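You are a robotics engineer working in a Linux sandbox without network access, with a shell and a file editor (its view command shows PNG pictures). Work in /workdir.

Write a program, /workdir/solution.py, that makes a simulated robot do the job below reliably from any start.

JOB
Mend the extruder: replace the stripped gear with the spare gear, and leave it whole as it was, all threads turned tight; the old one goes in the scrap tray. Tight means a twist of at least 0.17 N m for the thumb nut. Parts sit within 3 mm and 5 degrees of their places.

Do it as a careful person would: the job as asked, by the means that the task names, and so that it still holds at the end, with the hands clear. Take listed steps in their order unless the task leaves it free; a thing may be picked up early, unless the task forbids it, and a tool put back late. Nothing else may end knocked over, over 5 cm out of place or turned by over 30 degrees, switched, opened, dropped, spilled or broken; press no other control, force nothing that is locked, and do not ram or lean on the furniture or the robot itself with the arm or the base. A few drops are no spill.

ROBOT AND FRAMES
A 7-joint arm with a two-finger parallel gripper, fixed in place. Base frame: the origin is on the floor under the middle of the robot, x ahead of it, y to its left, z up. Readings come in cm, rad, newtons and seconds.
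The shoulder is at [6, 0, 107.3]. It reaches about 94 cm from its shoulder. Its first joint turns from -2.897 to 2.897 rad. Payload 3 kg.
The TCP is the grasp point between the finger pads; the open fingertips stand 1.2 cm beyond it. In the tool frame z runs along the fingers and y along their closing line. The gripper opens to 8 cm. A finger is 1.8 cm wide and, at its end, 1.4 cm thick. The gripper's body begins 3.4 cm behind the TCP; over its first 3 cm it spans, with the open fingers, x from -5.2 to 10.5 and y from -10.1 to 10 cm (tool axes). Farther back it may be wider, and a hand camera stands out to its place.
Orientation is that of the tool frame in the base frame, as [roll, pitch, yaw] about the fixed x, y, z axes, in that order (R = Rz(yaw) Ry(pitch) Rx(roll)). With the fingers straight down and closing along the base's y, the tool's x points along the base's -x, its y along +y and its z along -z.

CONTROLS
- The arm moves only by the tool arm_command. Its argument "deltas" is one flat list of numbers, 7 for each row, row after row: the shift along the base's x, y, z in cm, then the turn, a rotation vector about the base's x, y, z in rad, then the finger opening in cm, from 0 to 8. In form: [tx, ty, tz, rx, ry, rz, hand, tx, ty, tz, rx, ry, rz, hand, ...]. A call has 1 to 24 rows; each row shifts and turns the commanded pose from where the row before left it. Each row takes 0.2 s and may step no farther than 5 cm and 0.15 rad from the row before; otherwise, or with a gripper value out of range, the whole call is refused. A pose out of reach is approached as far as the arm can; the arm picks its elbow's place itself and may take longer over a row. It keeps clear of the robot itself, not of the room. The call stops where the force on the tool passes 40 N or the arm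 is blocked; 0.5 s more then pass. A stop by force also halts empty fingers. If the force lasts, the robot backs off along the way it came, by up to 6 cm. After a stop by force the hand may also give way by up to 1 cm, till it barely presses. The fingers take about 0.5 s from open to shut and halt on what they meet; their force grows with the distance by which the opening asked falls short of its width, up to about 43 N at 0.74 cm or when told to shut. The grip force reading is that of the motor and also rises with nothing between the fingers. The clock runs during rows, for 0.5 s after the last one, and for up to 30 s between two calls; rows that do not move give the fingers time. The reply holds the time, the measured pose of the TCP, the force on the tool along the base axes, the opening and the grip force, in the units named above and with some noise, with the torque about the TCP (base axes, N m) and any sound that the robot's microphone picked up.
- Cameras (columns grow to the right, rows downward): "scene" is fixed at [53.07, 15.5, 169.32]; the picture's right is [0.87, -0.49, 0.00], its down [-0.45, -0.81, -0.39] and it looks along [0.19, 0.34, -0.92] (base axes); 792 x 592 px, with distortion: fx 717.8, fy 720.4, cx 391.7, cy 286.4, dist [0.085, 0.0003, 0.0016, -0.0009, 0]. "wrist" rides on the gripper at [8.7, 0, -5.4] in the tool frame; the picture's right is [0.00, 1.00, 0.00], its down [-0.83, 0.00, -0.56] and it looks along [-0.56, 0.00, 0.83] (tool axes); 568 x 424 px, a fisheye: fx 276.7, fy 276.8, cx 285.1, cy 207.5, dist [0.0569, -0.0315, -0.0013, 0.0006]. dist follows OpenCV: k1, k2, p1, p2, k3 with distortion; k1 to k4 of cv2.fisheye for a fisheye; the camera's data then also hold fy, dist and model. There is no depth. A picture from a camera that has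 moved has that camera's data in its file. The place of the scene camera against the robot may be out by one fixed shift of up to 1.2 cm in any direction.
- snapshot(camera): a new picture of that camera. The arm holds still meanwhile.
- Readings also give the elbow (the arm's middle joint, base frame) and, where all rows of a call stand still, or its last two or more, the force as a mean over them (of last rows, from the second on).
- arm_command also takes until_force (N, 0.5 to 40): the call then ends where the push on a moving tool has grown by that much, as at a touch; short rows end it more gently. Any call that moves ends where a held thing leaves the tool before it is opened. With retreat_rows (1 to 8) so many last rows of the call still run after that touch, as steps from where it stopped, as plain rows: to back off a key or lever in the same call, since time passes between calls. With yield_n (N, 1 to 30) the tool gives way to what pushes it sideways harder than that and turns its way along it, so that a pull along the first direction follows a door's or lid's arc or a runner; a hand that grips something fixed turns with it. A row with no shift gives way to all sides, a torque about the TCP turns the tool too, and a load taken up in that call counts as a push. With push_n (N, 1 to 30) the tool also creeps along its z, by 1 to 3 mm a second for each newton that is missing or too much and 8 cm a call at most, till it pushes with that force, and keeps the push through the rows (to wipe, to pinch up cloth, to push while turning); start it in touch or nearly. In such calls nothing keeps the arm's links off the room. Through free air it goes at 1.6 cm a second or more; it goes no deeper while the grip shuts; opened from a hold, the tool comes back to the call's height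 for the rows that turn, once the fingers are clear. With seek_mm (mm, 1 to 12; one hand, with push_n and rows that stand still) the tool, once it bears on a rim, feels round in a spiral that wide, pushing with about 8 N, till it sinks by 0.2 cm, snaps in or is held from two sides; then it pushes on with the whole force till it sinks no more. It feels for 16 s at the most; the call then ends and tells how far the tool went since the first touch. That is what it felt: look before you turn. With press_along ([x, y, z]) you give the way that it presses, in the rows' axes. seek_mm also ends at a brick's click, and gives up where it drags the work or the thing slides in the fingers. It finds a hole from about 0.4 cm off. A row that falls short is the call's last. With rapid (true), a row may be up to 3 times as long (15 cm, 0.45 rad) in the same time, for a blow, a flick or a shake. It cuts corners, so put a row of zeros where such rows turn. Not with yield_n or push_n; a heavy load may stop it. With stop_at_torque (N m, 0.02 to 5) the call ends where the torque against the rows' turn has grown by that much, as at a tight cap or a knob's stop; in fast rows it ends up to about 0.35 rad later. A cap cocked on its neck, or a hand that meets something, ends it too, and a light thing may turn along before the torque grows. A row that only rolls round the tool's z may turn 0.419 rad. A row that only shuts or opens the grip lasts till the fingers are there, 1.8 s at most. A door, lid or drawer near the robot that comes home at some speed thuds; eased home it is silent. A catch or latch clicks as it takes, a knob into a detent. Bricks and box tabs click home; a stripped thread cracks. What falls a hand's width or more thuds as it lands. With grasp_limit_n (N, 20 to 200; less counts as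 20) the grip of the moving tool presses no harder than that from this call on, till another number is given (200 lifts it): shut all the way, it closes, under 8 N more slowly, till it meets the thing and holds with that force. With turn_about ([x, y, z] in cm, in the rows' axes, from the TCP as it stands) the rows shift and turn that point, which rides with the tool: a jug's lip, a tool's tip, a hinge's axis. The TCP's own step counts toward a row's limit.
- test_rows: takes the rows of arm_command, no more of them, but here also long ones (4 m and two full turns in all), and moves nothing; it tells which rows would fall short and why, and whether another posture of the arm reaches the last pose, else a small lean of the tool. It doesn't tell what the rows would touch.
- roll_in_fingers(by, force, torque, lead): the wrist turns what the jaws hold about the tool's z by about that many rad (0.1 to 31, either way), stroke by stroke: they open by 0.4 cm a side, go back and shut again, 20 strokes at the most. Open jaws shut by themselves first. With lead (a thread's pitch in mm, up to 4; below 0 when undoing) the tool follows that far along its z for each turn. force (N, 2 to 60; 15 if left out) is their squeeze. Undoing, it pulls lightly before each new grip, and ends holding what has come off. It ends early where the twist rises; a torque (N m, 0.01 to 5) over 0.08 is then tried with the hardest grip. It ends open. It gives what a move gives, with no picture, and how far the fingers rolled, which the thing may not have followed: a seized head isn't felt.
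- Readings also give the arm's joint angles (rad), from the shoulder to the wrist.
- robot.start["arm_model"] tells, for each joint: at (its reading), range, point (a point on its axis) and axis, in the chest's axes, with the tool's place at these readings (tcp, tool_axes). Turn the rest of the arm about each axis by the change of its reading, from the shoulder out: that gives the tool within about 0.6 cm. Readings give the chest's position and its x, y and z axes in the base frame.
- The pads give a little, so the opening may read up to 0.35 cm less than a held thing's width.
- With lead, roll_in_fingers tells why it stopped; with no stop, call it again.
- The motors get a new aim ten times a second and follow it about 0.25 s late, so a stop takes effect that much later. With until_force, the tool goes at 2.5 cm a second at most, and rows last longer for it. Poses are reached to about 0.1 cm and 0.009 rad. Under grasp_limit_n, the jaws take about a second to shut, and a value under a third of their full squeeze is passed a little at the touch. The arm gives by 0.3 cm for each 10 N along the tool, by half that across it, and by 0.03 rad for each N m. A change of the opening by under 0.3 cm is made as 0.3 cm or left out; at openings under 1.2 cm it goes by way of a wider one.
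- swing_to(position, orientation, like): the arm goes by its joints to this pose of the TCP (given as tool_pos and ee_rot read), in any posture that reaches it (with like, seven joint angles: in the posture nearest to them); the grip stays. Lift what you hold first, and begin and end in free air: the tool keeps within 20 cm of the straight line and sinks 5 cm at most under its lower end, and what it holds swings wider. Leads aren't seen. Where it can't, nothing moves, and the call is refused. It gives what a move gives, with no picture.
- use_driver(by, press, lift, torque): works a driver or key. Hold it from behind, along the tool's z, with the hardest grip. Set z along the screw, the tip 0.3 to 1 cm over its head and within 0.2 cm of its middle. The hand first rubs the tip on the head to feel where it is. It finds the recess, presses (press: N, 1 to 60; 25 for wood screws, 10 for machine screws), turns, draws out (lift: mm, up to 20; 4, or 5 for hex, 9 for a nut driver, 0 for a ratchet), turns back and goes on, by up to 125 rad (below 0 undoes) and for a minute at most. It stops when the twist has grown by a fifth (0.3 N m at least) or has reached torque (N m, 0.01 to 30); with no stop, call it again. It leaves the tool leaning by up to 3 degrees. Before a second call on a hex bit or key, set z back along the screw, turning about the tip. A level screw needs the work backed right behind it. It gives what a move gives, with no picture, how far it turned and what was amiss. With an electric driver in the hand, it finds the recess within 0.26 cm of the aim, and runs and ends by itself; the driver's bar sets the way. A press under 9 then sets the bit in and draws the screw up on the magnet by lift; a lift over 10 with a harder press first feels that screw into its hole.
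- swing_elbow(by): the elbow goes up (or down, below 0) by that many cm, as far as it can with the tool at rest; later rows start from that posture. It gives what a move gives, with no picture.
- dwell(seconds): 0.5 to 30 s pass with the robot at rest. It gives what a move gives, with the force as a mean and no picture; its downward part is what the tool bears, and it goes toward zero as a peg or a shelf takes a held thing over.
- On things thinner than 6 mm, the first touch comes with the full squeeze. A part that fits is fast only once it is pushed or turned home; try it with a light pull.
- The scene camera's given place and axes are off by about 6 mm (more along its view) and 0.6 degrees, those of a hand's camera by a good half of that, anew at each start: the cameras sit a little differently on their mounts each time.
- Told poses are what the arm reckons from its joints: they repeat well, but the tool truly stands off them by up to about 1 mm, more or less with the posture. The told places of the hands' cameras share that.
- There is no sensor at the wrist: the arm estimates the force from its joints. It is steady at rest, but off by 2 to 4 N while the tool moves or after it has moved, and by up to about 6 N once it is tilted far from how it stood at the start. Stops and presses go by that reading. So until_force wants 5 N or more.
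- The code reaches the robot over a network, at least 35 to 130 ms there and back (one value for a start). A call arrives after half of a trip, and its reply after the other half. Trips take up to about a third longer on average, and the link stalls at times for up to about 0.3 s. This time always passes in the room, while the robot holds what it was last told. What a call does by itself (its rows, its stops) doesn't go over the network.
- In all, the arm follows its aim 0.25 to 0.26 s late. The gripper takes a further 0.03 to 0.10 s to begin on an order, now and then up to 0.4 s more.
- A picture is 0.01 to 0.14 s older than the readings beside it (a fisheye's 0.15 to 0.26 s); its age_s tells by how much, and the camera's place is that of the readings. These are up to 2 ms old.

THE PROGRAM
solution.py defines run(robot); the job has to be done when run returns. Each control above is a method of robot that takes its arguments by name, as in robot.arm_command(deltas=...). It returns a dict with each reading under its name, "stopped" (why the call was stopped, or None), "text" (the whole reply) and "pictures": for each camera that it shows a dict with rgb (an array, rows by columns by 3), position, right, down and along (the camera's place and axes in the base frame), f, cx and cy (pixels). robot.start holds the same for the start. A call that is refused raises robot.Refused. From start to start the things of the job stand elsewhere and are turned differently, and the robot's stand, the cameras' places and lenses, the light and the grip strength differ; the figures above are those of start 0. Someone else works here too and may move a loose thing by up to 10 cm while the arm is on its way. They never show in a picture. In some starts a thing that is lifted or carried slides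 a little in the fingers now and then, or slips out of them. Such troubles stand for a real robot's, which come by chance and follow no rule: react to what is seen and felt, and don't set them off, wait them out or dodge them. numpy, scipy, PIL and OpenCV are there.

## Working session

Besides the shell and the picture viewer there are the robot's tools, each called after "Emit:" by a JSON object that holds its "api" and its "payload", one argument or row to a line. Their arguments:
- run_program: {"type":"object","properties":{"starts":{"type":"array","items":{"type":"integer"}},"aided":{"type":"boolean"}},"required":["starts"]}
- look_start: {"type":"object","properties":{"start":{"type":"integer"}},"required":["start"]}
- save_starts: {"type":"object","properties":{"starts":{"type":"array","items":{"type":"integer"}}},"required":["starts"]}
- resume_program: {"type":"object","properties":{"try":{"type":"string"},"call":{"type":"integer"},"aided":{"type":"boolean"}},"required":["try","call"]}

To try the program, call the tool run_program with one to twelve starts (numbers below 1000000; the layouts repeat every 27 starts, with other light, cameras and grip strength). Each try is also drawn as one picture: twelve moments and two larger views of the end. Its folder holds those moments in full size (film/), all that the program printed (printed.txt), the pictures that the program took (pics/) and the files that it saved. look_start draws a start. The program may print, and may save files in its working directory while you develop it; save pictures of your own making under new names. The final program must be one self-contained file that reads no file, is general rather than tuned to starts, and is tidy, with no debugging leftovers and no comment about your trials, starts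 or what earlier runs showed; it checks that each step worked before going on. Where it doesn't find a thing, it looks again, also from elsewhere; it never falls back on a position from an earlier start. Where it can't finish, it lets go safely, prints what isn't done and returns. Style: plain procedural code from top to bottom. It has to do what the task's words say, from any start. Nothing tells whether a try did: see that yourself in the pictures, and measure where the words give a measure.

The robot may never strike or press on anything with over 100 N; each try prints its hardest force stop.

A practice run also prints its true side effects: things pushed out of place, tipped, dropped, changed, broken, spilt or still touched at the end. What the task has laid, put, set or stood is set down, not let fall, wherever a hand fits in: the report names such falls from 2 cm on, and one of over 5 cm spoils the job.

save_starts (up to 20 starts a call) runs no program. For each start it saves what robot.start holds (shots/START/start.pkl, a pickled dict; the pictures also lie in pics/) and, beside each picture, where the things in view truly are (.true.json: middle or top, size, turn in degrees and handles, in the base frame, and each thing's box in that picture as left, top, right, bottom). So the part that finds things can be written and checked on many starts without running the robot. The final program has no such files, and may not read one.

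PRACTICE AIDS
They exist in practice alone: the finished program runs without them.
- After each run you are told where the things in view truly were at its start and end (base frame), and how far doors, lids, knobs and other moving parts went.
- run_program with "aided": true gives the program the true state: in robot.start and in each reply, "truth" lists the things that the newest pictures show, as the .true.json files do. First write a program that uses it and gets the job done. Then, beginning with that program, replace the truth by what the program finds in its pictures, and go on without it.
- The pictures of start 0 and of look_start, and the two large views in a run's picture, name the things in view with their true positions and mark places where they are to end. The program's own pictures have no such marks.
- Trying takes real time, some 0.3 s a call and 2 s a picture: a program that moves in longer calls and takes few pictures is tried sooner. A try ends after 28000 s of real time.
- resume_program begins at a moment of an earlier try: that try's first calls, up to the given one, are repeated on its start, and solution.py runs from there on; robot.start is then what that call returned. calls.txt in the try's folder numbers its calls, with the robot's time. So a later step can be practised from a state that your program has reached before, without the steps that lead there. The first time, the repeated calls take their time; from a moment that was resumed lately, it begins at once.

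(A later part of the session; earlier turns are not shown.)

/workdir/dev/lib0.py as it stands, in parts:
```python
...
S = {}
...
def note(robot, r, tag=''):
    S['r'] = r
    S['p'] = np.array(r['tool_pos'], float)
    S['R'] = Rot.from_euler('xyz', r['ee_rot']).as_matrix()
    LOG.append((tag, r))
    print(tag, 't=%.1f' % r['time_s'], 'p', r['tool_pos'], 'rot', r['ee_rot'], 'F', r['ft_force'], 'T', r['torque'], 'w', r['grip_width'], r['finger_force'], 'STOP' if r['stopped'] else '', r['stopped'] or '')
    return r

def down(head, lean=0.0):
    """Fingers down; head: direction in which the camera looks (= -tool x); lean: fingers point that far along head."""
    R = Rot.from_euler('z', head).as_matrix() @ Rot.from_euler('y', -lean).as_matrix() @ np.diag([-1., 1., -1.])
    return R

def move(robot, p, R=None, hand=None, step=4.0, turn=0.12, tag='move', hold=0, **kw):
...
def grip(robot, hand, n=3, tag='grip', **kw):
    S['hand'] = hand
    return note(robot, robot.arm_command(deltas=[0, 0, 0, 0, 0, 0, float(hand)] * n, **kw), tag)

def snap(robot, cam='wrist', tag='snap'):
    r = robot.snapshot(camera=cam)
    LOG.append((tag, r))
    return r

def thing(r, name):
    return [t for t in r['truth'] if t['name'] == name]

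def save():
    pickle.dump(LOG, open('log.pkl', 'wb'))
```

```bash
cd /workdir; ls runs/003_start1 runs/003_start1/*/; head -c 3500 runs/003_start1/printed.txt; cat runs/003_start1/calls.txt | head -10
cat > dev/mont.py <<'E'
import sys
from PIL import Image, ImageDraw
def mont(files,out,cols=3,scale=1.0,crop=None):
    ims=[Image.open(f).convert('RGB') for f in files]
    if crop: ims=[i.crop(crop) for i in ims]
    w=int(max(i.width for i in ims)*scale); h=int(max(i.height for i in ims)*scale)
    rows=(len(ims)+cols-1)//cols
    W=Image.new('RGB',(w*cols,h*rows))
    for k,(i,f) in enumerate(zip(ims,files)):
        i=i.resize((int(i.width*scale),int(i.height*scale)),Image.LANCZOS)
        ImageDraw.Draw(i).text((3,3),'/'.join(f.split('/')[-3:]),fill=(0,255,0))
        W.paste(i,((k%cols)*w,(k//cols)*h))
    W.save(out,quality=90)
if __name__=='__main__':
    a=sys.argv
    crop=None
    fs=a[4:]
    if fs[0].startswith('crop='): crop=tuple(map(int,fs[0][5:].split(','))); fs=fs[1:]
    mont(fs,a[1],int(a[2]),float(a[3]),crop)
E
python3 dev/mont.py pics/a.jpg 3 1.15 $(ls runs/003_start1/pics/*wrist.png | sed -n 2,10p)
```

```text
runs/003_start1:
calls.txt
film
film.png
log.pkl
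pics
printed.txt
solution.py

runs/003_start1/film/:
00_0s.png
01_5s.png
02_5s.png
03_11s.png
04_11s.png
05_20s.png
06_20s.png
07_26s.png
08_26s.png
09_31s.png
10_31s.png
11_34s.png

runs/003_start1/pics/:
000_scene.json
000_scene.png
000_wrist.json
000_wrist.png
002_wrist.json
002_wrist.png
004_wrist.json
004_wrist.png
006_wrist.json
006_wrist.png
009_wrist.json
009_wrist.png
011_wrist.json
011_wrist.png
013_wrist.json
013_wrist.png
015_wrist.json
015_wrist.png
018_wrist.json
018_wrist.png
021_wrist.json
021_wrist.png
025_wrist.json
025_wrist.png
027_wrist.json
027_wrist.png
030_wrist.json
030_wrist.png
034_wrist.json
034_wrist.png
036_wrist.json
036_wrist.png
start t=0.0 p [34.44, 44.13, 108.56] rot [-3.141, 0.0, 3.142] F [0.2, -0.4, 0.2] T [0.01, 0.03, 0.01] w 8.0 0.2  
<class 'list'> [{'name': 'extruder stand', 'centre': [50.6, 49.6, 81.5], 'size': [17.0, 10.0, 11.0], 'yaw': -23.0, 'tilt': 0, 'foot_top_z': [76.0, 87.0]}, {'name': 'motor pinion', 'centre': [47.1, 51.1, 82.5], 'size': [2.1, 2.1, 1.9], 'yaw': -23.0, 'tilt': 0, 'foot_top_z': [81.6, 83.5]}, {'name': 'spare gear', 'centre': [62.1, 24.0, 77.0], 'size': [4.5, 4.5, 2.0], 'yaw': 65.0, 'tilt': 0, 'foot_top_z': [76.0, 78.0]}, {'name': 'drive gear', 'centre': [53.0, 48.6, 82.8], 'size': [5.1, 5.1, 2.5], 'yaw': -23.0, 'tilt': 0, 'foot_top_z': [81.6, 84.1]}, {'name': 'gear cover', 'centre': [50.6, 49.6, 85.5], 'size': [15.2, 3.0, 0.8], 'yaw': -23.0, 'tilt': 0, 'foot_top_z': [85.1, 85.9]}, {'name': 'thumb nut', 'centre': [44.8, 52.2, 86.6], 'size': [2.4, 2.4, 1.4], 'yaw': -23.0, 'tilt': 0, 'foot_top_z': [85.9, 87.3]}, {'name': 'thumb nut', 'centre': [56.5, 47.1, 86.6], 'size': [2.4, 2.4, 1.4], 'yaw': -23.0, 'tilt': 0, 'foot_top_z': [85.9, 87.3]}, {'name': 'stripped gear', 'centre': [49.9, 49.9, 82.6], 'size': [4.5,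 4.5, 2.0], 'yaw': -23.0, 'tilt': 0, 'foot_top_z': [81.6, 83.6]}, {'name': 'scrap tray', 'top': [32.5, 59.4, 76.4], 'size': [8.2, 9.2], 'yaw': -45.0}, {'name': 'scrap tray', 'centre': [32.5, 59.4, 77.2], 'size': [9.0, 10.0, 2.5], 'yaw': -45.0, 'tilt': 0, 'foot_top_z': [76.0, 78.5]}, {'name': 'orange filament spool', 'centre': [24.0, 73.5, 79.1], 'size': [19.0, 19.0, 6.2], 'yaw': -30.0, 'tilt': 0, 'foot_top_z': [76.0, 82.2]}]
move t=2.5 p [50.62, 49.65, 100.01] rot [3.138, -0.004, -1.967] F [0.1, -0.2, 1.9] T [0.08, -0.09, 0.08] w 8.0 0.2  
time_s: 2.5
tool_pos: [50.62, 49.65, 100.01]
ee_rot: [3.138, -0.004, -1.967]
ft_force: [0.1, -0.2, 1.9]
torque: [0.08, -0.09, 0.08]
grip_width: 8.0
finger_force: 0.2
joint angles: [0.813, 0.428, 0.028, 1.662, -0.01, 1.056, -0.33]
elbow: [20.0, 15.1, 132.61]
joints allow a turn about the tool's z of: [2.793, -3.491]
chest position: [-0.01, 0.02, 107.3]
chest axes: [[1.0, 0.0, 0.0], [0.0, 1.0, 0.0], [0.0, 0.0, 1.0]]
dict_keys(['stopped', 'text', 'time_s', 'tool_pos', 'ee_rot', 'ft_force', 'torque', 'grip_width', 'finger_force', 'joint angles', 'elbow', "joints allow a turn about the tool's z of", 'chest position', 'chest axes', 'truth', 'pictures']) dict_keys([])
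move t=3.6 p [50.63, 49.65, 92.93] rot [-3.135, 0.004, -1.979] F [0.0, -0.9, 1.2] T [0.19, 0.07, 0.11] w 8.0 0.0  
taken
dict_keys(['stopped', 'text', 'taken', 'truth', 'pictures'])
move t=4.4 p [50.66, 49.6, 89.99] rot [3.138, 0.005, -1.971] F [-0.2, -0.8, 0.2] T [0.13, 0.04, 0.11] w 8.0 0.0  
move t=5.2 p [52.05, 53.25, 90.05] rot [3.138, -0.007, -1.971] F [-0.4, 0.0, 1.1] T [0.0, -0.01, -0.02] w 8.0 0.1  
move t=6.0 p [53.36, 56.03, 89.95] rot [-3.137, 0.002, -1.97] F [-0.5, -0.4, 1.6] T [0.02, -0.11, 0.06] w 8.0 0.0  
move t=7.7 p [50.53, 49.62, 92.06] rot [3.14, 0.504, -1.976] F [-0.4, -1.9, -0.3] T [0.16, -0.09, 0.03] w 8.0 0.0  
move t=9.1 p [48.38, 44.05, 85.96] rot [3.14, 0.497, -1.976] F [-0.8, -1.4, -0.1] T [0.19, -0.15, -0.06] w 8.0 0.1  
move t=10.7 p [48.59, 44.96, 84.03] rot [3.14, 0.001, -1.969] F [1.1, 0.4, 2.2] T [-0.08, 0.09, 0.03] w 8.0 0.0  
move t=11.9 p [48.67, 44.94, 94.95] rot [3.14, -0.002, -1.967] F [0.0, -0.8, 0.7] T [0.18, 0.08, 0.06] w 8.0 0.2  
move t=15.1 p [50.61, 49.68, 91.1] rot [-3.14, -0.002, 2.805] F [0.3, -1.5, 1.2] T [0.18, 0.04, 0.05] w 8.0 0.0  
move t=20.5 p [50.6, 49.66, 91.07] rot [-3.14, -0.1 2.5 s arm_command
2 2.6 s snapshot
3 3.6 s arm_command
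4 3.6 s snapshot
5 4.4 s arm_command
6 4.5 s snapshot
7 5.2 s arm_command
8 5.3 s snapshot
9 6.0 s arm_command
10 6.1 s snapshot
```

View /workdir/pics/a.jpg

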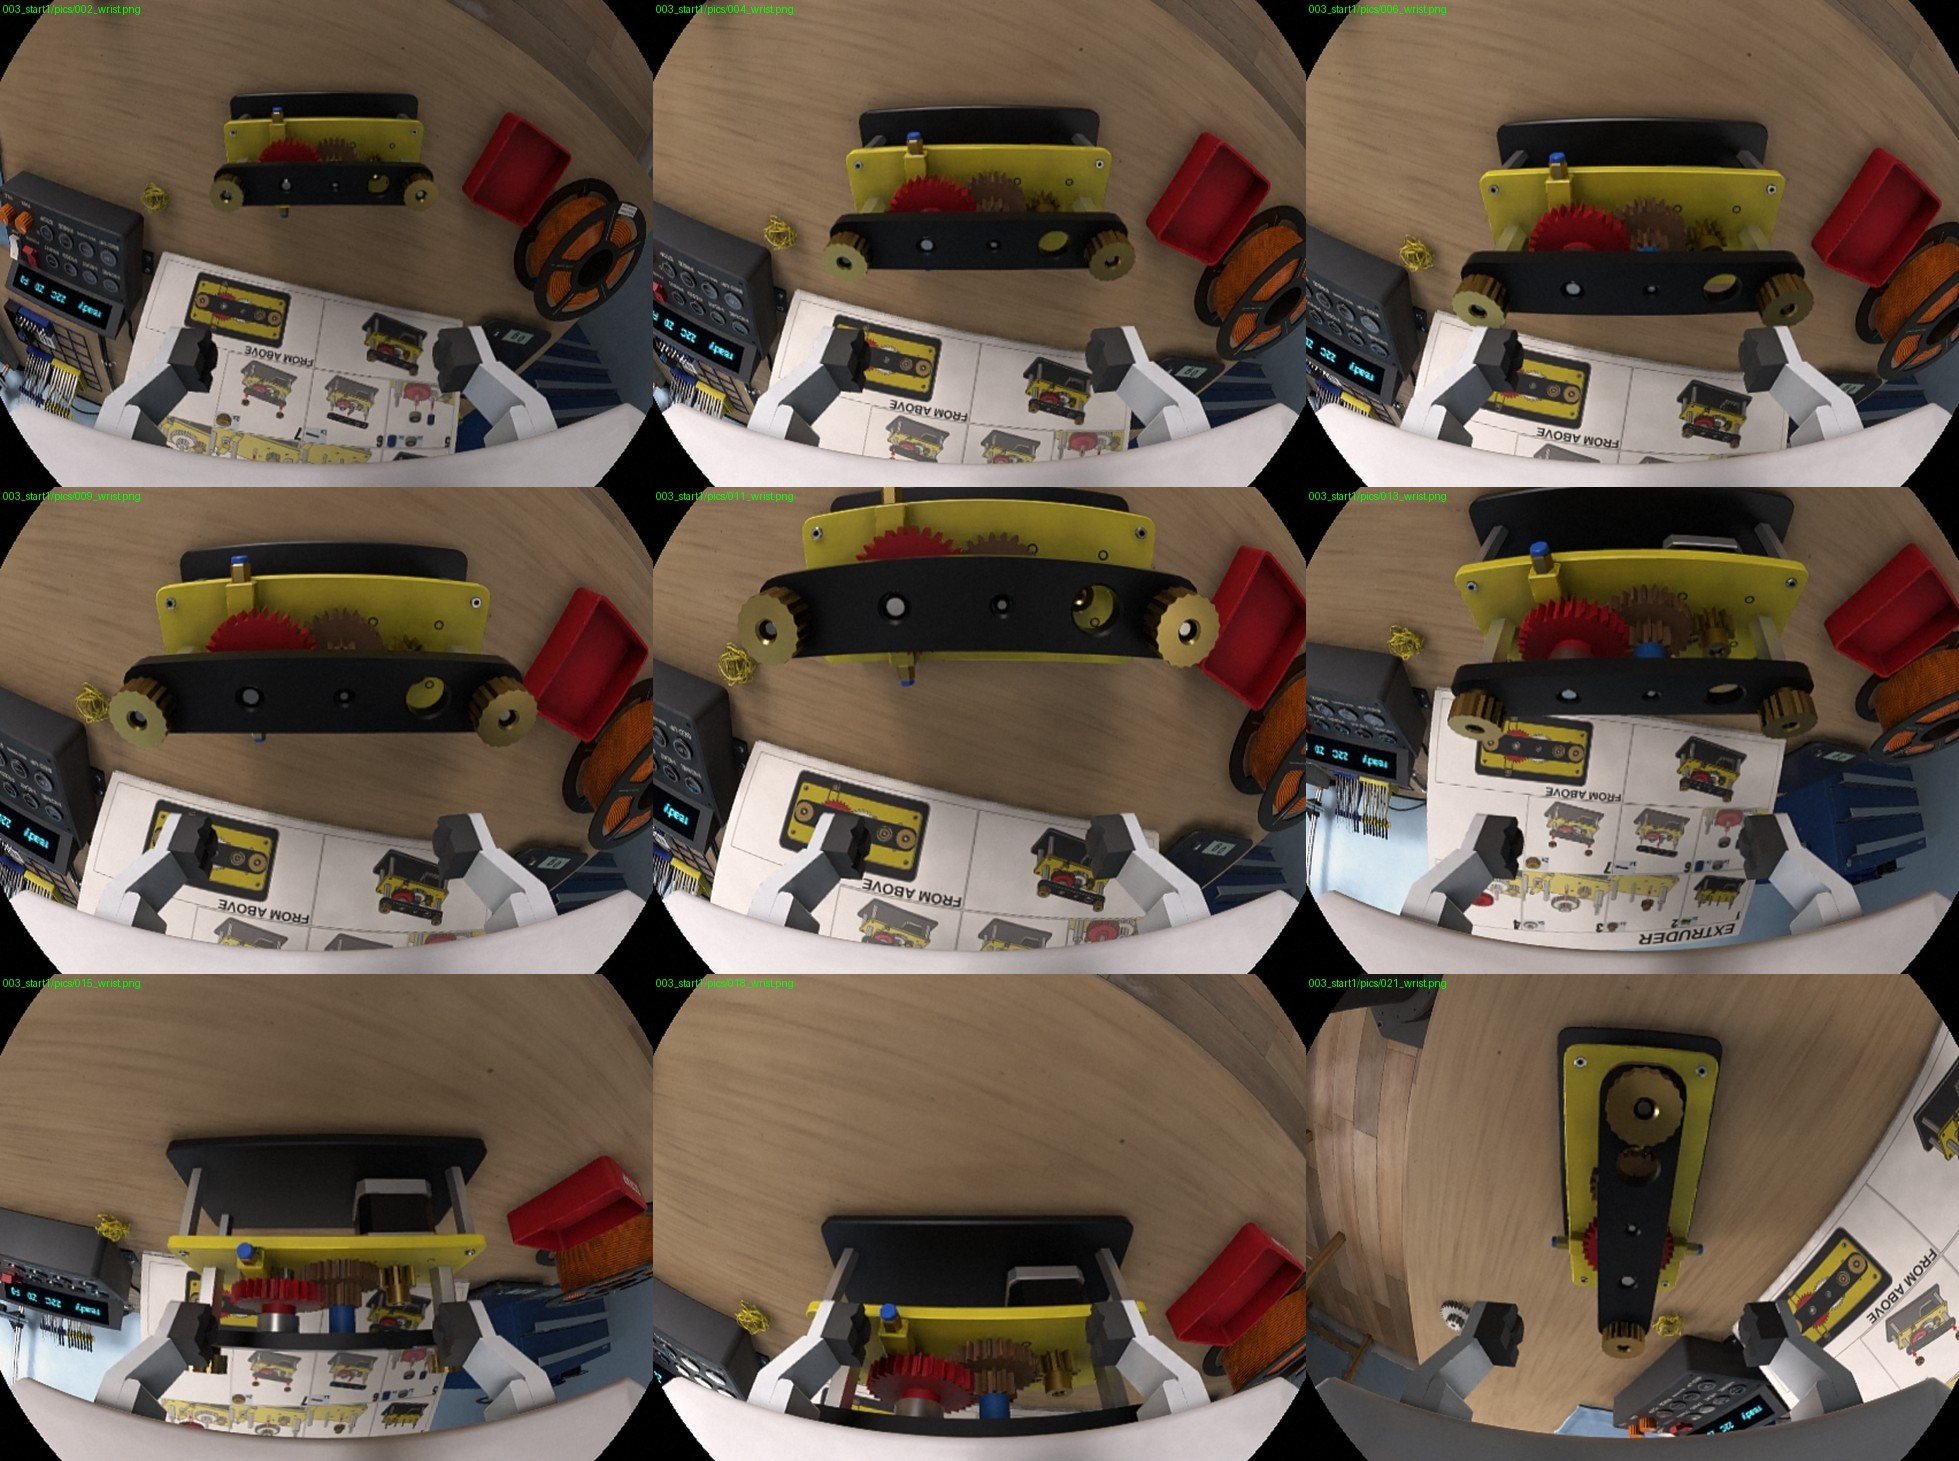

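```bash
cd /workdir; python3 - <<'E'
from PIL import Image
d='runs/003_start1/pics/'
W=Image.new('RGB',(1900,1500))
W.paste(Image.open(d+'015_wrist.png').crop((130,200,440,370)).resize((1240,680),Image.LANCZOS).rotate(180),(0,0))
W.paste(Image.open(d+'013_wrist.png').crop((110,30,460,230)).resize((1400,800),Image.LANCZOS).rotate(180),(0,690))
W.paste(Image.open(d+'034_wrist.png').crop((200,160,370,330)).resize((660,660),Image.LANCZOS).rotate(180),(1240,0))
W.paste(Image.open(d+'036_wrist.png').crop((210,60,360,230)).resize((500,567),Image.LANCZOS).rotate(180),(1400,690))
W.save('pics/a.jpg',quality=92)
W=Image.new('RGB',(1700,1270))
W.paste(Image.open(d+'030_wrist.png').resize((1704,1272),Image.LANCZOS).rotate(180),(0,0))
W.save('pics/b.jpg',quality=92)
E
```

```text
(no output)
```

View /workdir/pics/a.jpg

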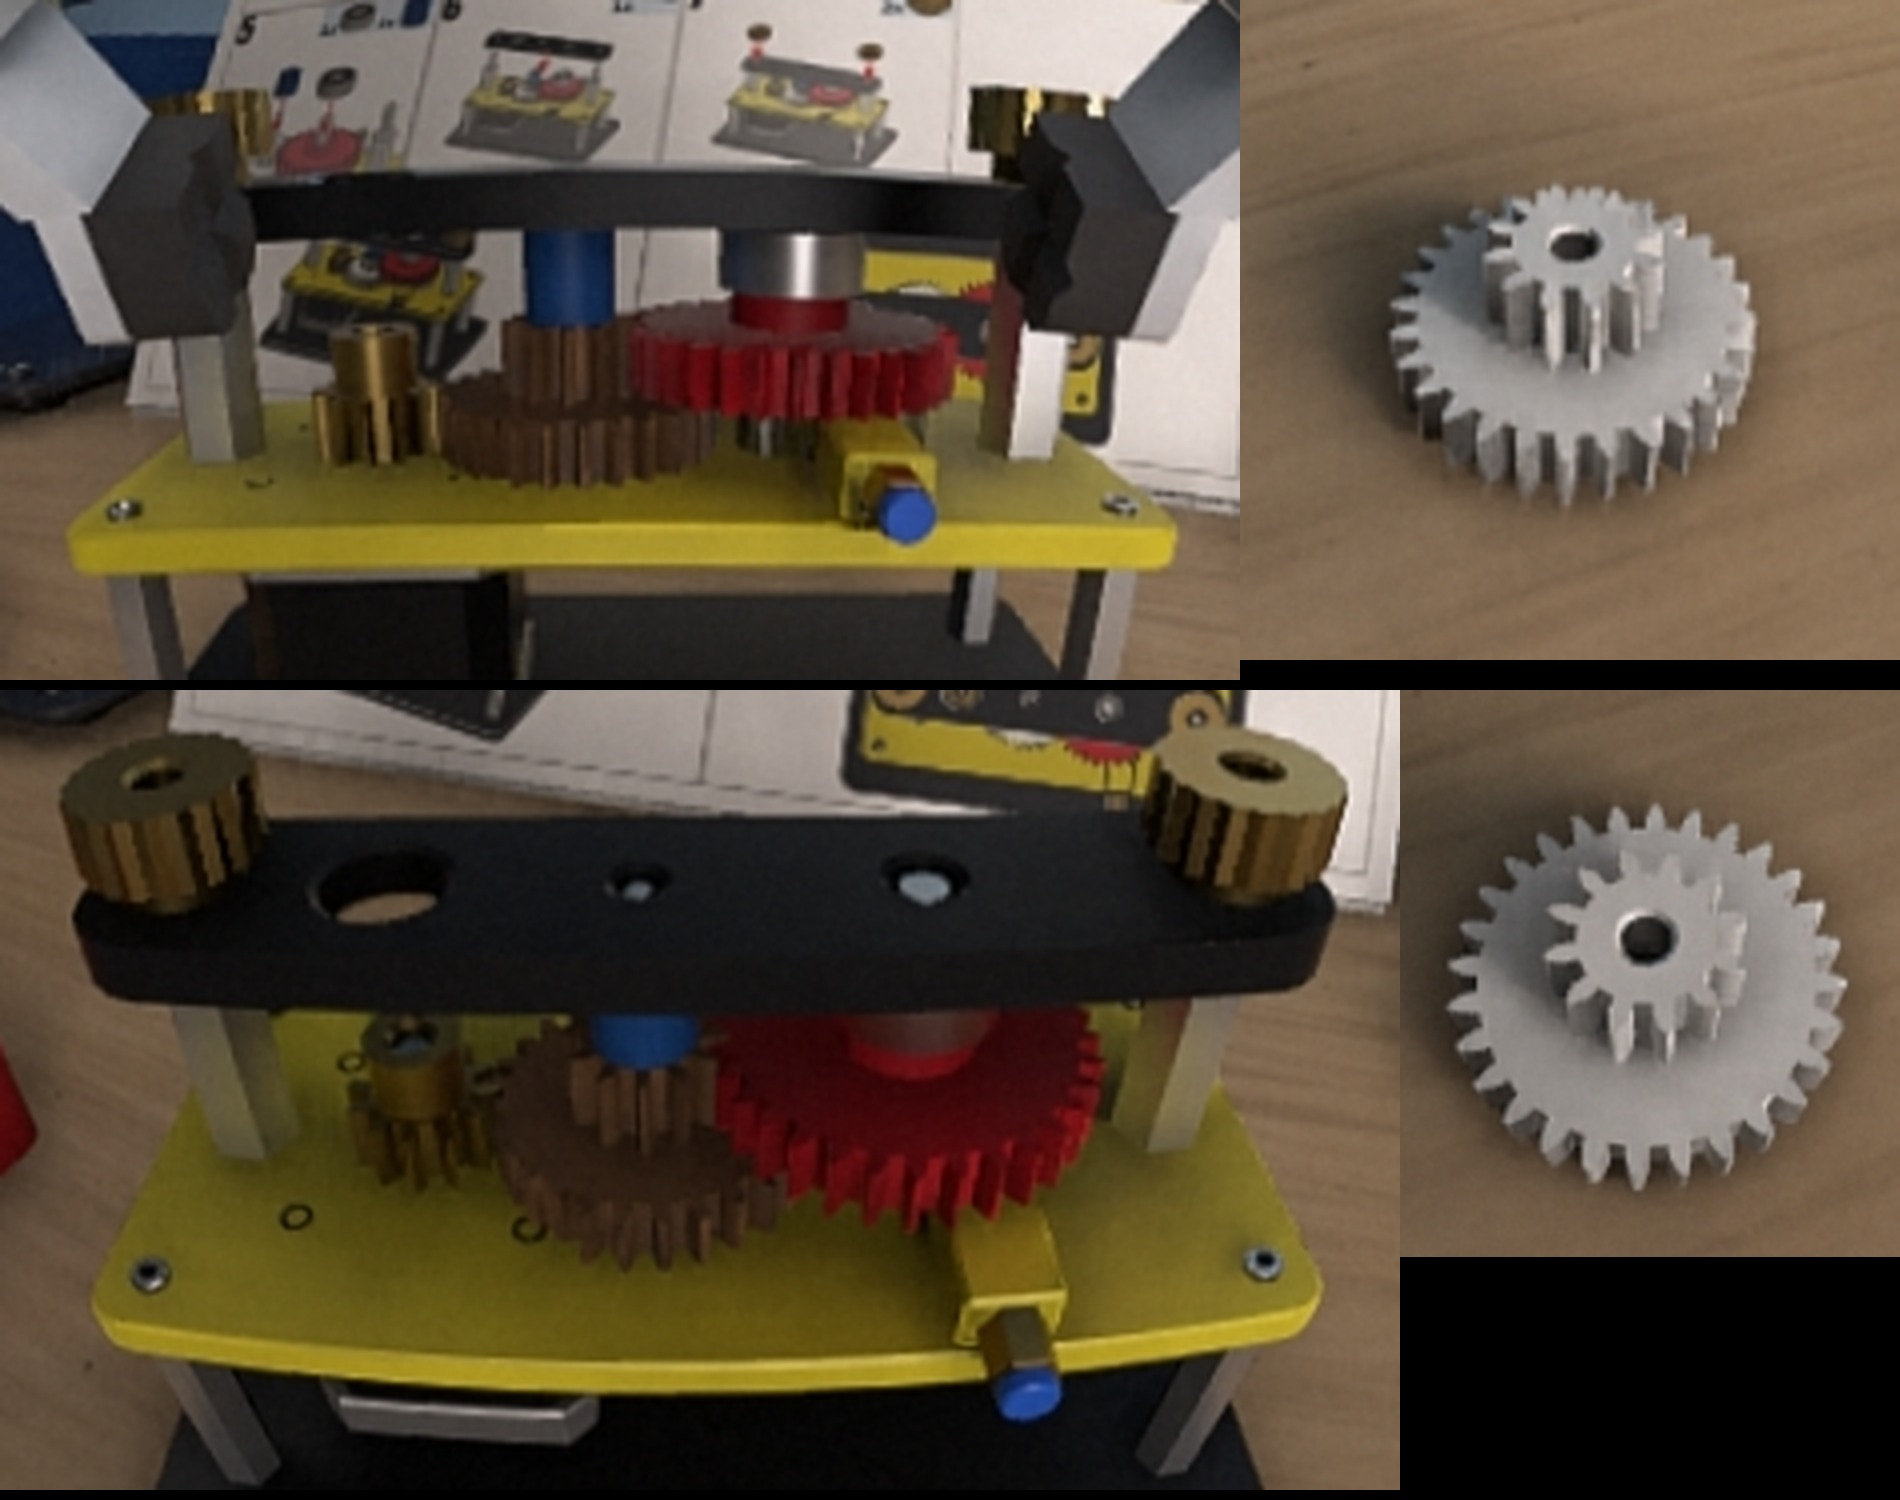

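View /workdir/pics/b.jpg

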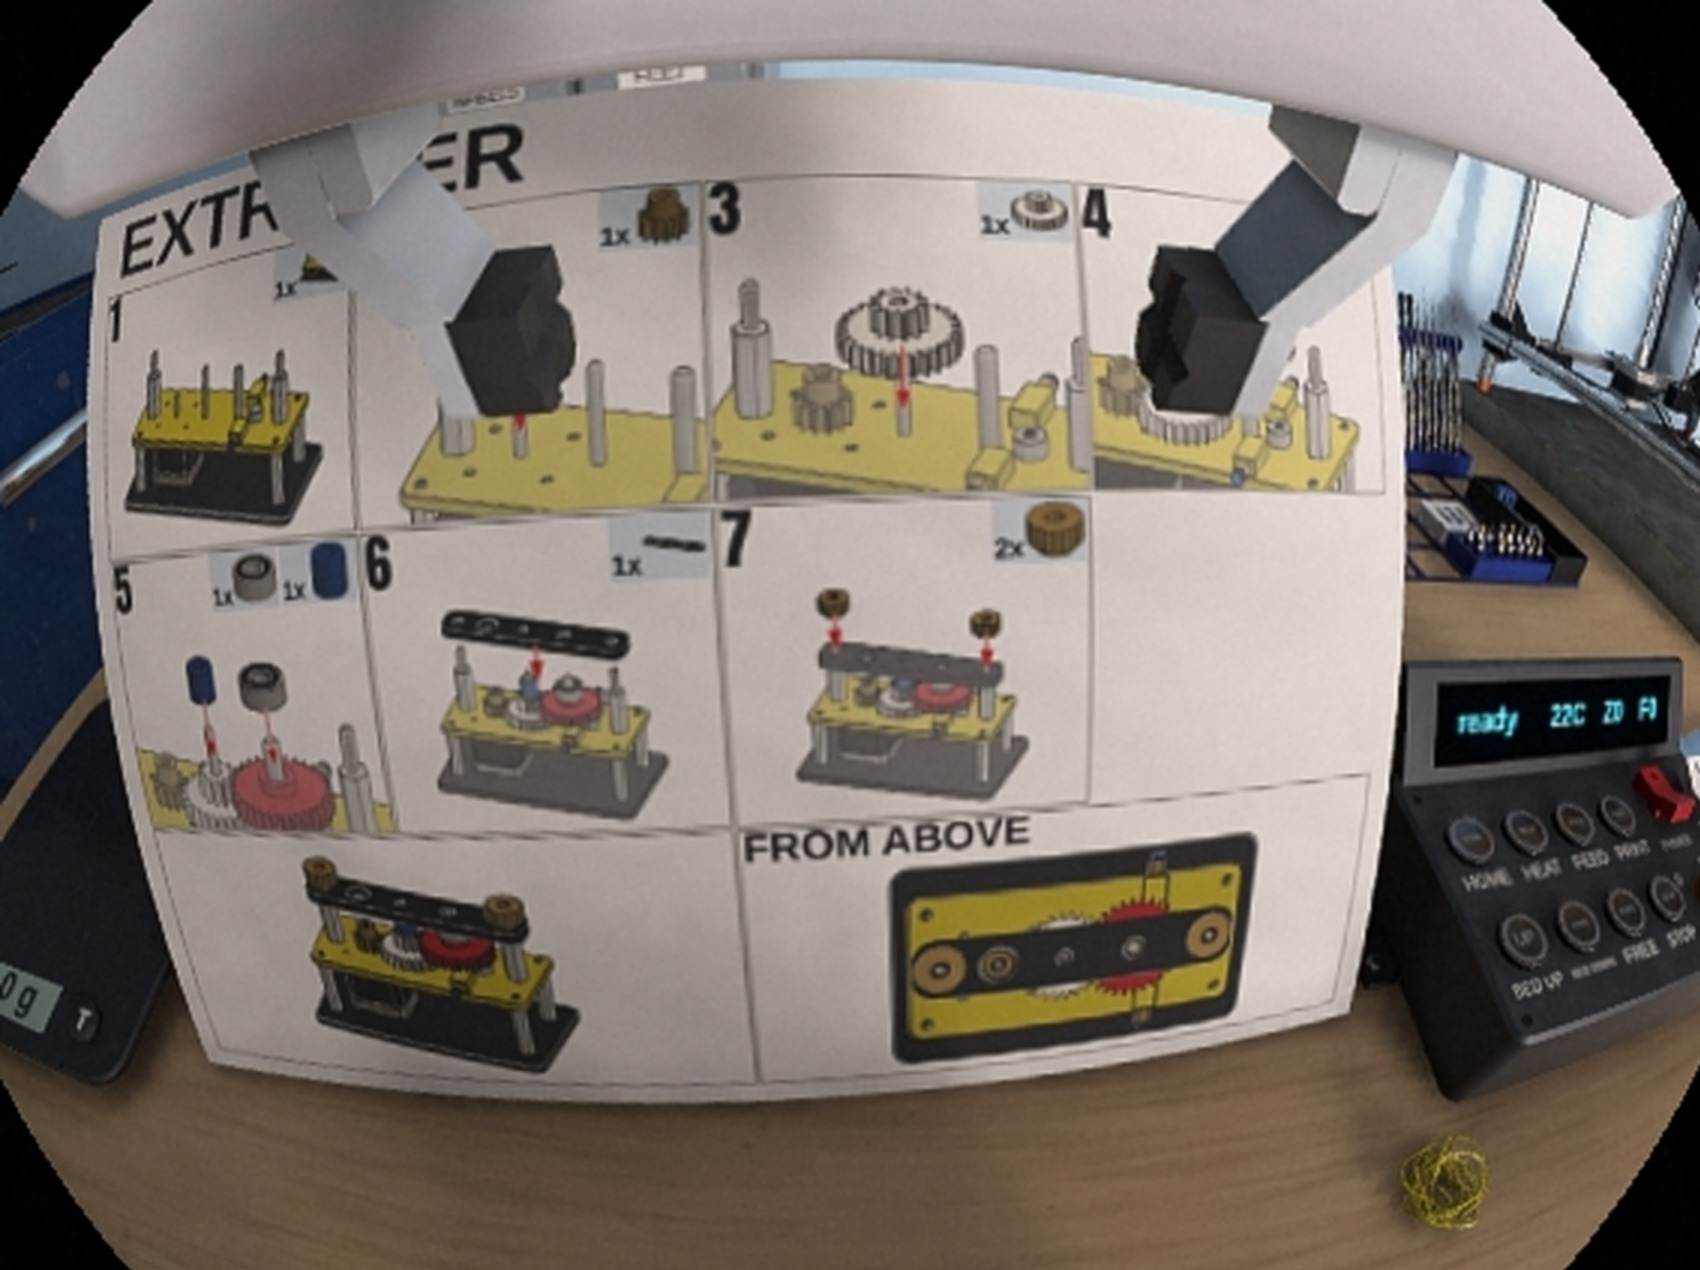

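```bash
cd /workdir/dev && cat > e2.py <<'E'

def show(r, names):
    for t in r['truth']:
        if t['name'] in names: print('     ', t['name'], t.get('centre'), t.get('yaw'), t.get('tilt'))

def run(robot):
    r = note(robot, robot.start, 'start'); S['hand'] = 8
    c = np.array([50.63, 49.62]); yaw = np.radians(-23)
    u = np.array([np.cos(yaw), np.sin(yaw)])
    head = np.radians(45)
    n = c + 6.4 * u
    r = move(robot, [*n, 92], down(head), hand=4)
    snap(robot)
    r = move(robot, [*n, 87.3], down(head), hand=4)
    snap(robot)
    r = grip(robot, 0, grasp_limit_n=20)
    snap(robot)
    for k in range(4):
        r = note(robot, robot.roll_in_fingers(by=-12.0 if k == 0 else -31.0, force=30, lead=-1.0), 'roll'); print(r['text'])
        r2 = snap(robot); show(r2, ['thumb nut', 'extruder stand'])
        if r['grip_width'] < 2.6: break
    save()
E
cat lib0.py e2.py > ../solution.py
```

```text
(no output)
```

Emit:
{"api": "run_program", "payload": {
  "starts": [1],
  "aided": true
}}

```text
start 1: the program ran to its end; ended at 168 s after 12 calls; force stops 0; side effects: fd nut1 is still touched; picture: runs/004_start1/film.png
truly, at the start (base frame, cm): extruder stand middle [50.6, 49.6, 81.5], turned -23.0 degrees; motor pinion middle [47.1, 51.1, 82.5], turned -23.0 degrees; spare gear middle [62.1, 24.0, 77.0], turned 65.0 degrees; drive gear middle [53.0, 48.6, 82.8], turned -23.0 degrees; gear cover middle [50.6, 49.6, 85.5], turned -23.0 degrees; thumb nut middle [44.8, 52.2, 86.6], turned -23.0 degrees; thumb nut middle [56.5, 47.1, 86.6], turned -23.0 degrees; stripped gear middle [49.9, 49.9, 82.6], turned -23.0 degrees; scrap tray top [32.5, 59.4, 76.4], turned -45.0 degrees; scrap tray middle [32.5, 59.4, 77.2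], turned -45.0 degrees; orange filament spool middle [24.0, 73.5, 79.1], turned -30.0 degrees
truly, at the end (base frame, cm): extruder stand middle [50.6, 49.6, 81.5], turned -23.0 degrees; motor pinion middle [47.2, 51.1, 82.5], turned -23.0 degrees; spare gear middle [62.1, 24.0, 77.0], turned 65.0 degrees; drive gear middle [53.0, 48.6, 82.8], turned -23.0 degrees; axle spacer middle [49.9, 49.9, 84.3], turned -23.0 degrees; thrust bearing middle [53.0, 48.6, 84.5], turned -23.0 degrees; gear cover middle [50.6, 49.6, 85.5], turned -23.0 degrees; thumb nut middle [44.8, 52.2, 86.6], turned -23.0 degrees; thumb nut middle [56.5, 47.1, 87.7], turned -1.0 degrees; stripped gear middle [49.9, 49.9, 82.6], turned -23.0 degrees; scrap tray top [32.5, 59.4, 76.4], turned -45.0 degrees; tangled failed print middle [69.7, 47.0, 76.7], turned -45.0 degrees; bed up button middle [76.9, 49.2, 81.2], slid to -0.0 (shut 0.0, open 0.2); bed down button middle [79.2, 47.0, 81.2], slid to -0.0 (shut 0.0, open 0.2); home button middle [80.2, 52.5, 81.2], slid to -0.0 (shut 0.0, open 0.2); motors free button middle [81.4, 44.8, 81.2], slid to -0.0 (shut 0.0, open 0.2)
truly, parts that move: bed up button slides from 0 (shut) to 2 (open) mm: -0 at the start, -0 to -0 on the way, -0 at the end; bed down button slides from 0 (shut) to 2 (open) mm: -0 at the start, -0 to -0 on the way, -0 at the end; home button slides from 0 (shut) to 2 (open) mm: -0 at the start, -0 to -0 on the way, -0 at the end; motors free button slides from 0 (shut) to 2 (open) mm: -0 at the start, -0 to -0 on the way, -0 at the end; heat button slides from 0 (shut) to 2 (open) mm: -0 at the start, -0 to -0 on the way, -0 at the end
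2] F [0.2, -0.4, 0.2] T [0.01, 0.03, 0.01] w 8.0 0.2  
move t=1.9 p [56.49, 47.13, 91.92] rot [3.14, 0.0, -2.355] F [0.4, -1.1, 1.2] T [0.21, 0.07, 0.07] w 4.0 0.2  
move t=3.0 p [56.54, 47.13, 87.32] rot [3.141, 0.002, -2.356] F [0.1, -0.1, 1.7] T [-0.03, -0.06, 0.05] w 4.0 0.0  
grip t=5.0 p [56.51, 47.14, 87.3] rot [3.141, 0.002, -2.354] F [0.0, 0.0, 1.0] T [0.03, -0.09, -0.02] w 2.3 20.2  
roll t=53.4 p [56.48, 47.09, 87.47] rot [3.14, -0.008, 0.222] F [-0.5, 0.3, 1.9] T [0.0, -0.07, 0.03] w 3.58 0.0  
time_s: 53.4
tool_pos: [56.48, 47.09, 87.47]
ee_rot: [3.14, -0.008, 0.222]
ft_force: [-0.5, 0.3, 1.9]
mean force: [-0.46, 0.33, 1.89]
torque: [0.0, -0.07, 0.03]
grip_width: 3.58
finger_force: 0.0
joint angles: [0.272, 0.756, 0.581, 1.614, -0.501, 0.916, -2.328]
elbow: [30.49, 11.49, 125.6]
chest position: [-0.01, 0.02, 107.3]
chest axes: [[1.0, 0.0, 0.0], [0.0, 1.0, 0.0], [0.0, 0.0, 1.0]]
fingers rolled: -12.008
strokes: 5
      extruder stand [50.6, 49.6, 81.5] -23.0 0
      thumb nut [44.8, 52.2, 86.6] -23.0 0
      thumb nut [56.5, 47.1, 86.8] -62.0 0
roll t=125.5 p [56.5, 47.07, 87.85] rot [3.142, -0.012, 1.454] F [-0.1, -0.7, 0.9] T [-0.02, -0.05, 0.03] w 3.58 0.0  
time_s: 125.5
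tool_pos: [56.5, 47.07, 87.85]
ee_rot: [3.142, -0.012, 1.454]
ft_force: [-0.1, -0.7, 0.9]
mean force: [-0.05, -0.7, 0.88]
torque: [-0.02, -0.05, 0.03]
grip_width: 3.58
finger_force: 0.0
joint angles: [0.093, 0.859, 0.822, 1.599, -0.71, 0.997, -3.457]
elbow: [32.91, 8.6, 123.7]
chest position: [-0.01, 0.02, 107.3]
chest axes: [[1.0, 0.0, 0.0], [0.0, 1.0, 0.0], [0.0, 0.0, 1.0]]
fingers rolled: -16.93
strokes: 6
      extruder stand [50.6, 49.6, 81.5] -23.0 0
      thumb nut [44.8, 52.2, 86.6] -23.0 0
      thumb nut [56.5, 47.1, 87.0] -172.0 0
roll t=168.1 p [56.47, 47.1, 88.6] rot [-3.135, -0.009, 1.29] F [0.8, -0.9, 0.7] T [-0.07, 0.2, -0.01] w 2.27 28.9 STOP it has come off its thread and is still held
time_s: 168.1
tool_pos: [56.47, 47.1, 88.6]
ee_rot: [-3.135, -0.009, 1.29]
ft_force: [0.8, -0.9, 0.7]
torque: [-0.07, 0.2, -0.01]
grip_width: 2.27
finger_force: 28.9
joint angles: [0.099, 0.841, 0.815, 1.597, -0.684, 1.005, -3.307]
elbow: [32.61, 8.7, 124.09]
chest position: [-0.01, 0.02, 107.3]
chest axes: [[1.0, 0.0, 0.0], [0.0, 1.0, 0.0], [0.0, 0.0, 1.0]]
fingers rolled: -9.25
strokes: 4
stopped: it has come off its thread and is still held
      extruder stand [50.6, 49.6, 81.5] -23.0 0
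      thumb nut [44.8, 52.2, 86.6] -23.0 0
      thumb nut [56.5, 47.1, 87.7] -1.0 0
```

```bash
cd /workdir; ls runs runs/004_start1/pics; cat runs/004_start1/calls.txt; stat -c '%y %n' solution.py runs/004_start1/film.png; python3 dev/mont.py pics/a.jpg 3 2.2 crop=140,200,430,424 $(ls runs/004_start1/pics/*wrist.png | sed -n 2,10p)
```

```text
runs:
003_start1
004_start1

runs/004_start1/pics:
000_scene.json
000_scene.png
000_wrist.json
000_wrist.png
002_wrist.json
002_wrist.png
004_wrist.json
004_wrist.png
006_wrist.json
006_wrist.png
010_wrist.json
010_wrist.png
013_wrist.json
013_wrist.png
016_wrist.json
016_wrist.png
1 1.9 s arm_command
2 2.0 s snapshot
3 3.0 s arm_command
4 3.0 s snapshot
5 5.0 s arm_command
6 5.0 s snapshot
7 53.4 s roll_in_fingers
8 53.5 s snapshot
9 125.5 s roll_in_fingers
10 125.6 s snapshot
11 168.1 s roll_in_fingers
12 168.2 s snapshot
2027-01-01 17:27:26.568625177 +0000 solution.py
1970-01-01 00:00:00.000000000 +0000 runs/004_start1/film.png
```

View /workdir/pics/a.jpg

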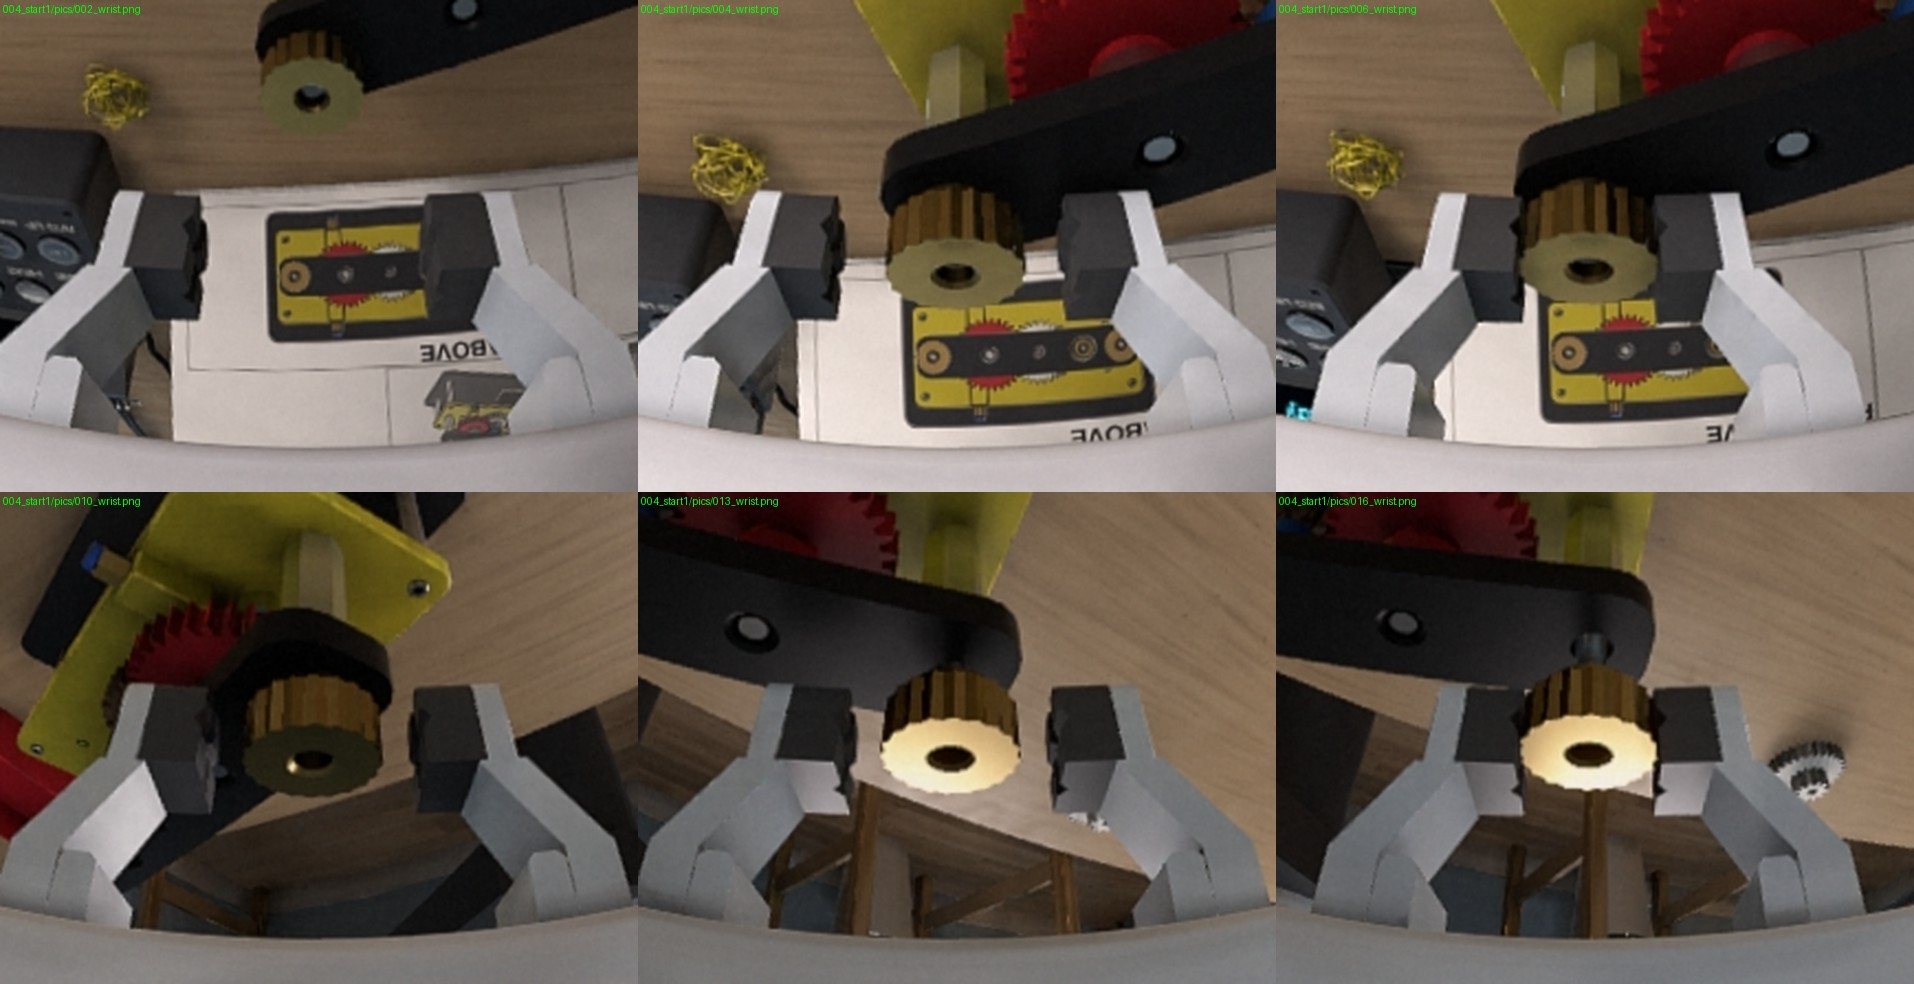

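```bash
cd /workdir/dev && cat >> lib0.py <<'E'

def show(r, names):
    for t in r['truth']:
        if t['name'] in names: print('     ', t['name'], t.get('centre'), t.get('yaw'), t.get('tilt'))
E
cat > e3.py <<'E'

def run(robot):
    r = note(robot, robot.start, 'start'); S['hand'] = 8
    st = thing(r, 'extruder stand')[0]
    c = np.array(st['centre'][:2]); yaw = np.radians(st['yaw'])
    u = np.array([np.cos(yaw), np.sin(yaw)])
    az = np.arctan2(c[1], c[0] - 6); rad = np.array([np.cos(az), np.sin(az)])
    r = move(robot, [*(c - 5 * rad), 95], down(yaw), hand=5)
    for rr in (78, 79, 80, 80.5, 81, 82, 83.4):
        for z in (87.3, 91):
            p = np.array([*(np.array([6, 0]) + rr * rad), z])
            t = robot.test_rows(deltas=[*(p - S['p']), 0, 0, 0, 5])
            print(rr, z, t['text'].replace('\n', ' | '))
    r = move(robot, [*c, 90], down(yaw), hand=5); print(r['joint angles'])
    r = move(robot, [*c, 86.0], down(yaw), hand=5); print(r['joint angles'])
    r = grip(robot, 0, grasp_limit_n=40)
    show(snap(robot), ['extruder stand'])
    for k in range(8):
        r = move(robot, S['p'] - [*(0.25 * rad), 0], down(yaw), hold=3)
        if np.hypot(*r['ft_force'][:2]) > 20: break
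    show(snap(robot), ['extruder stand'])
    r = move(robot, [*c, 86.0], down(yaw))
    grip(robot, 5)
    r = move(robot, [*c, 92], down(yaw))
    show(snap(robot), ['extruder stand'])
    save()
E
cat lib0.py e3.py > ../solution.py
```

```text
(no output)
```

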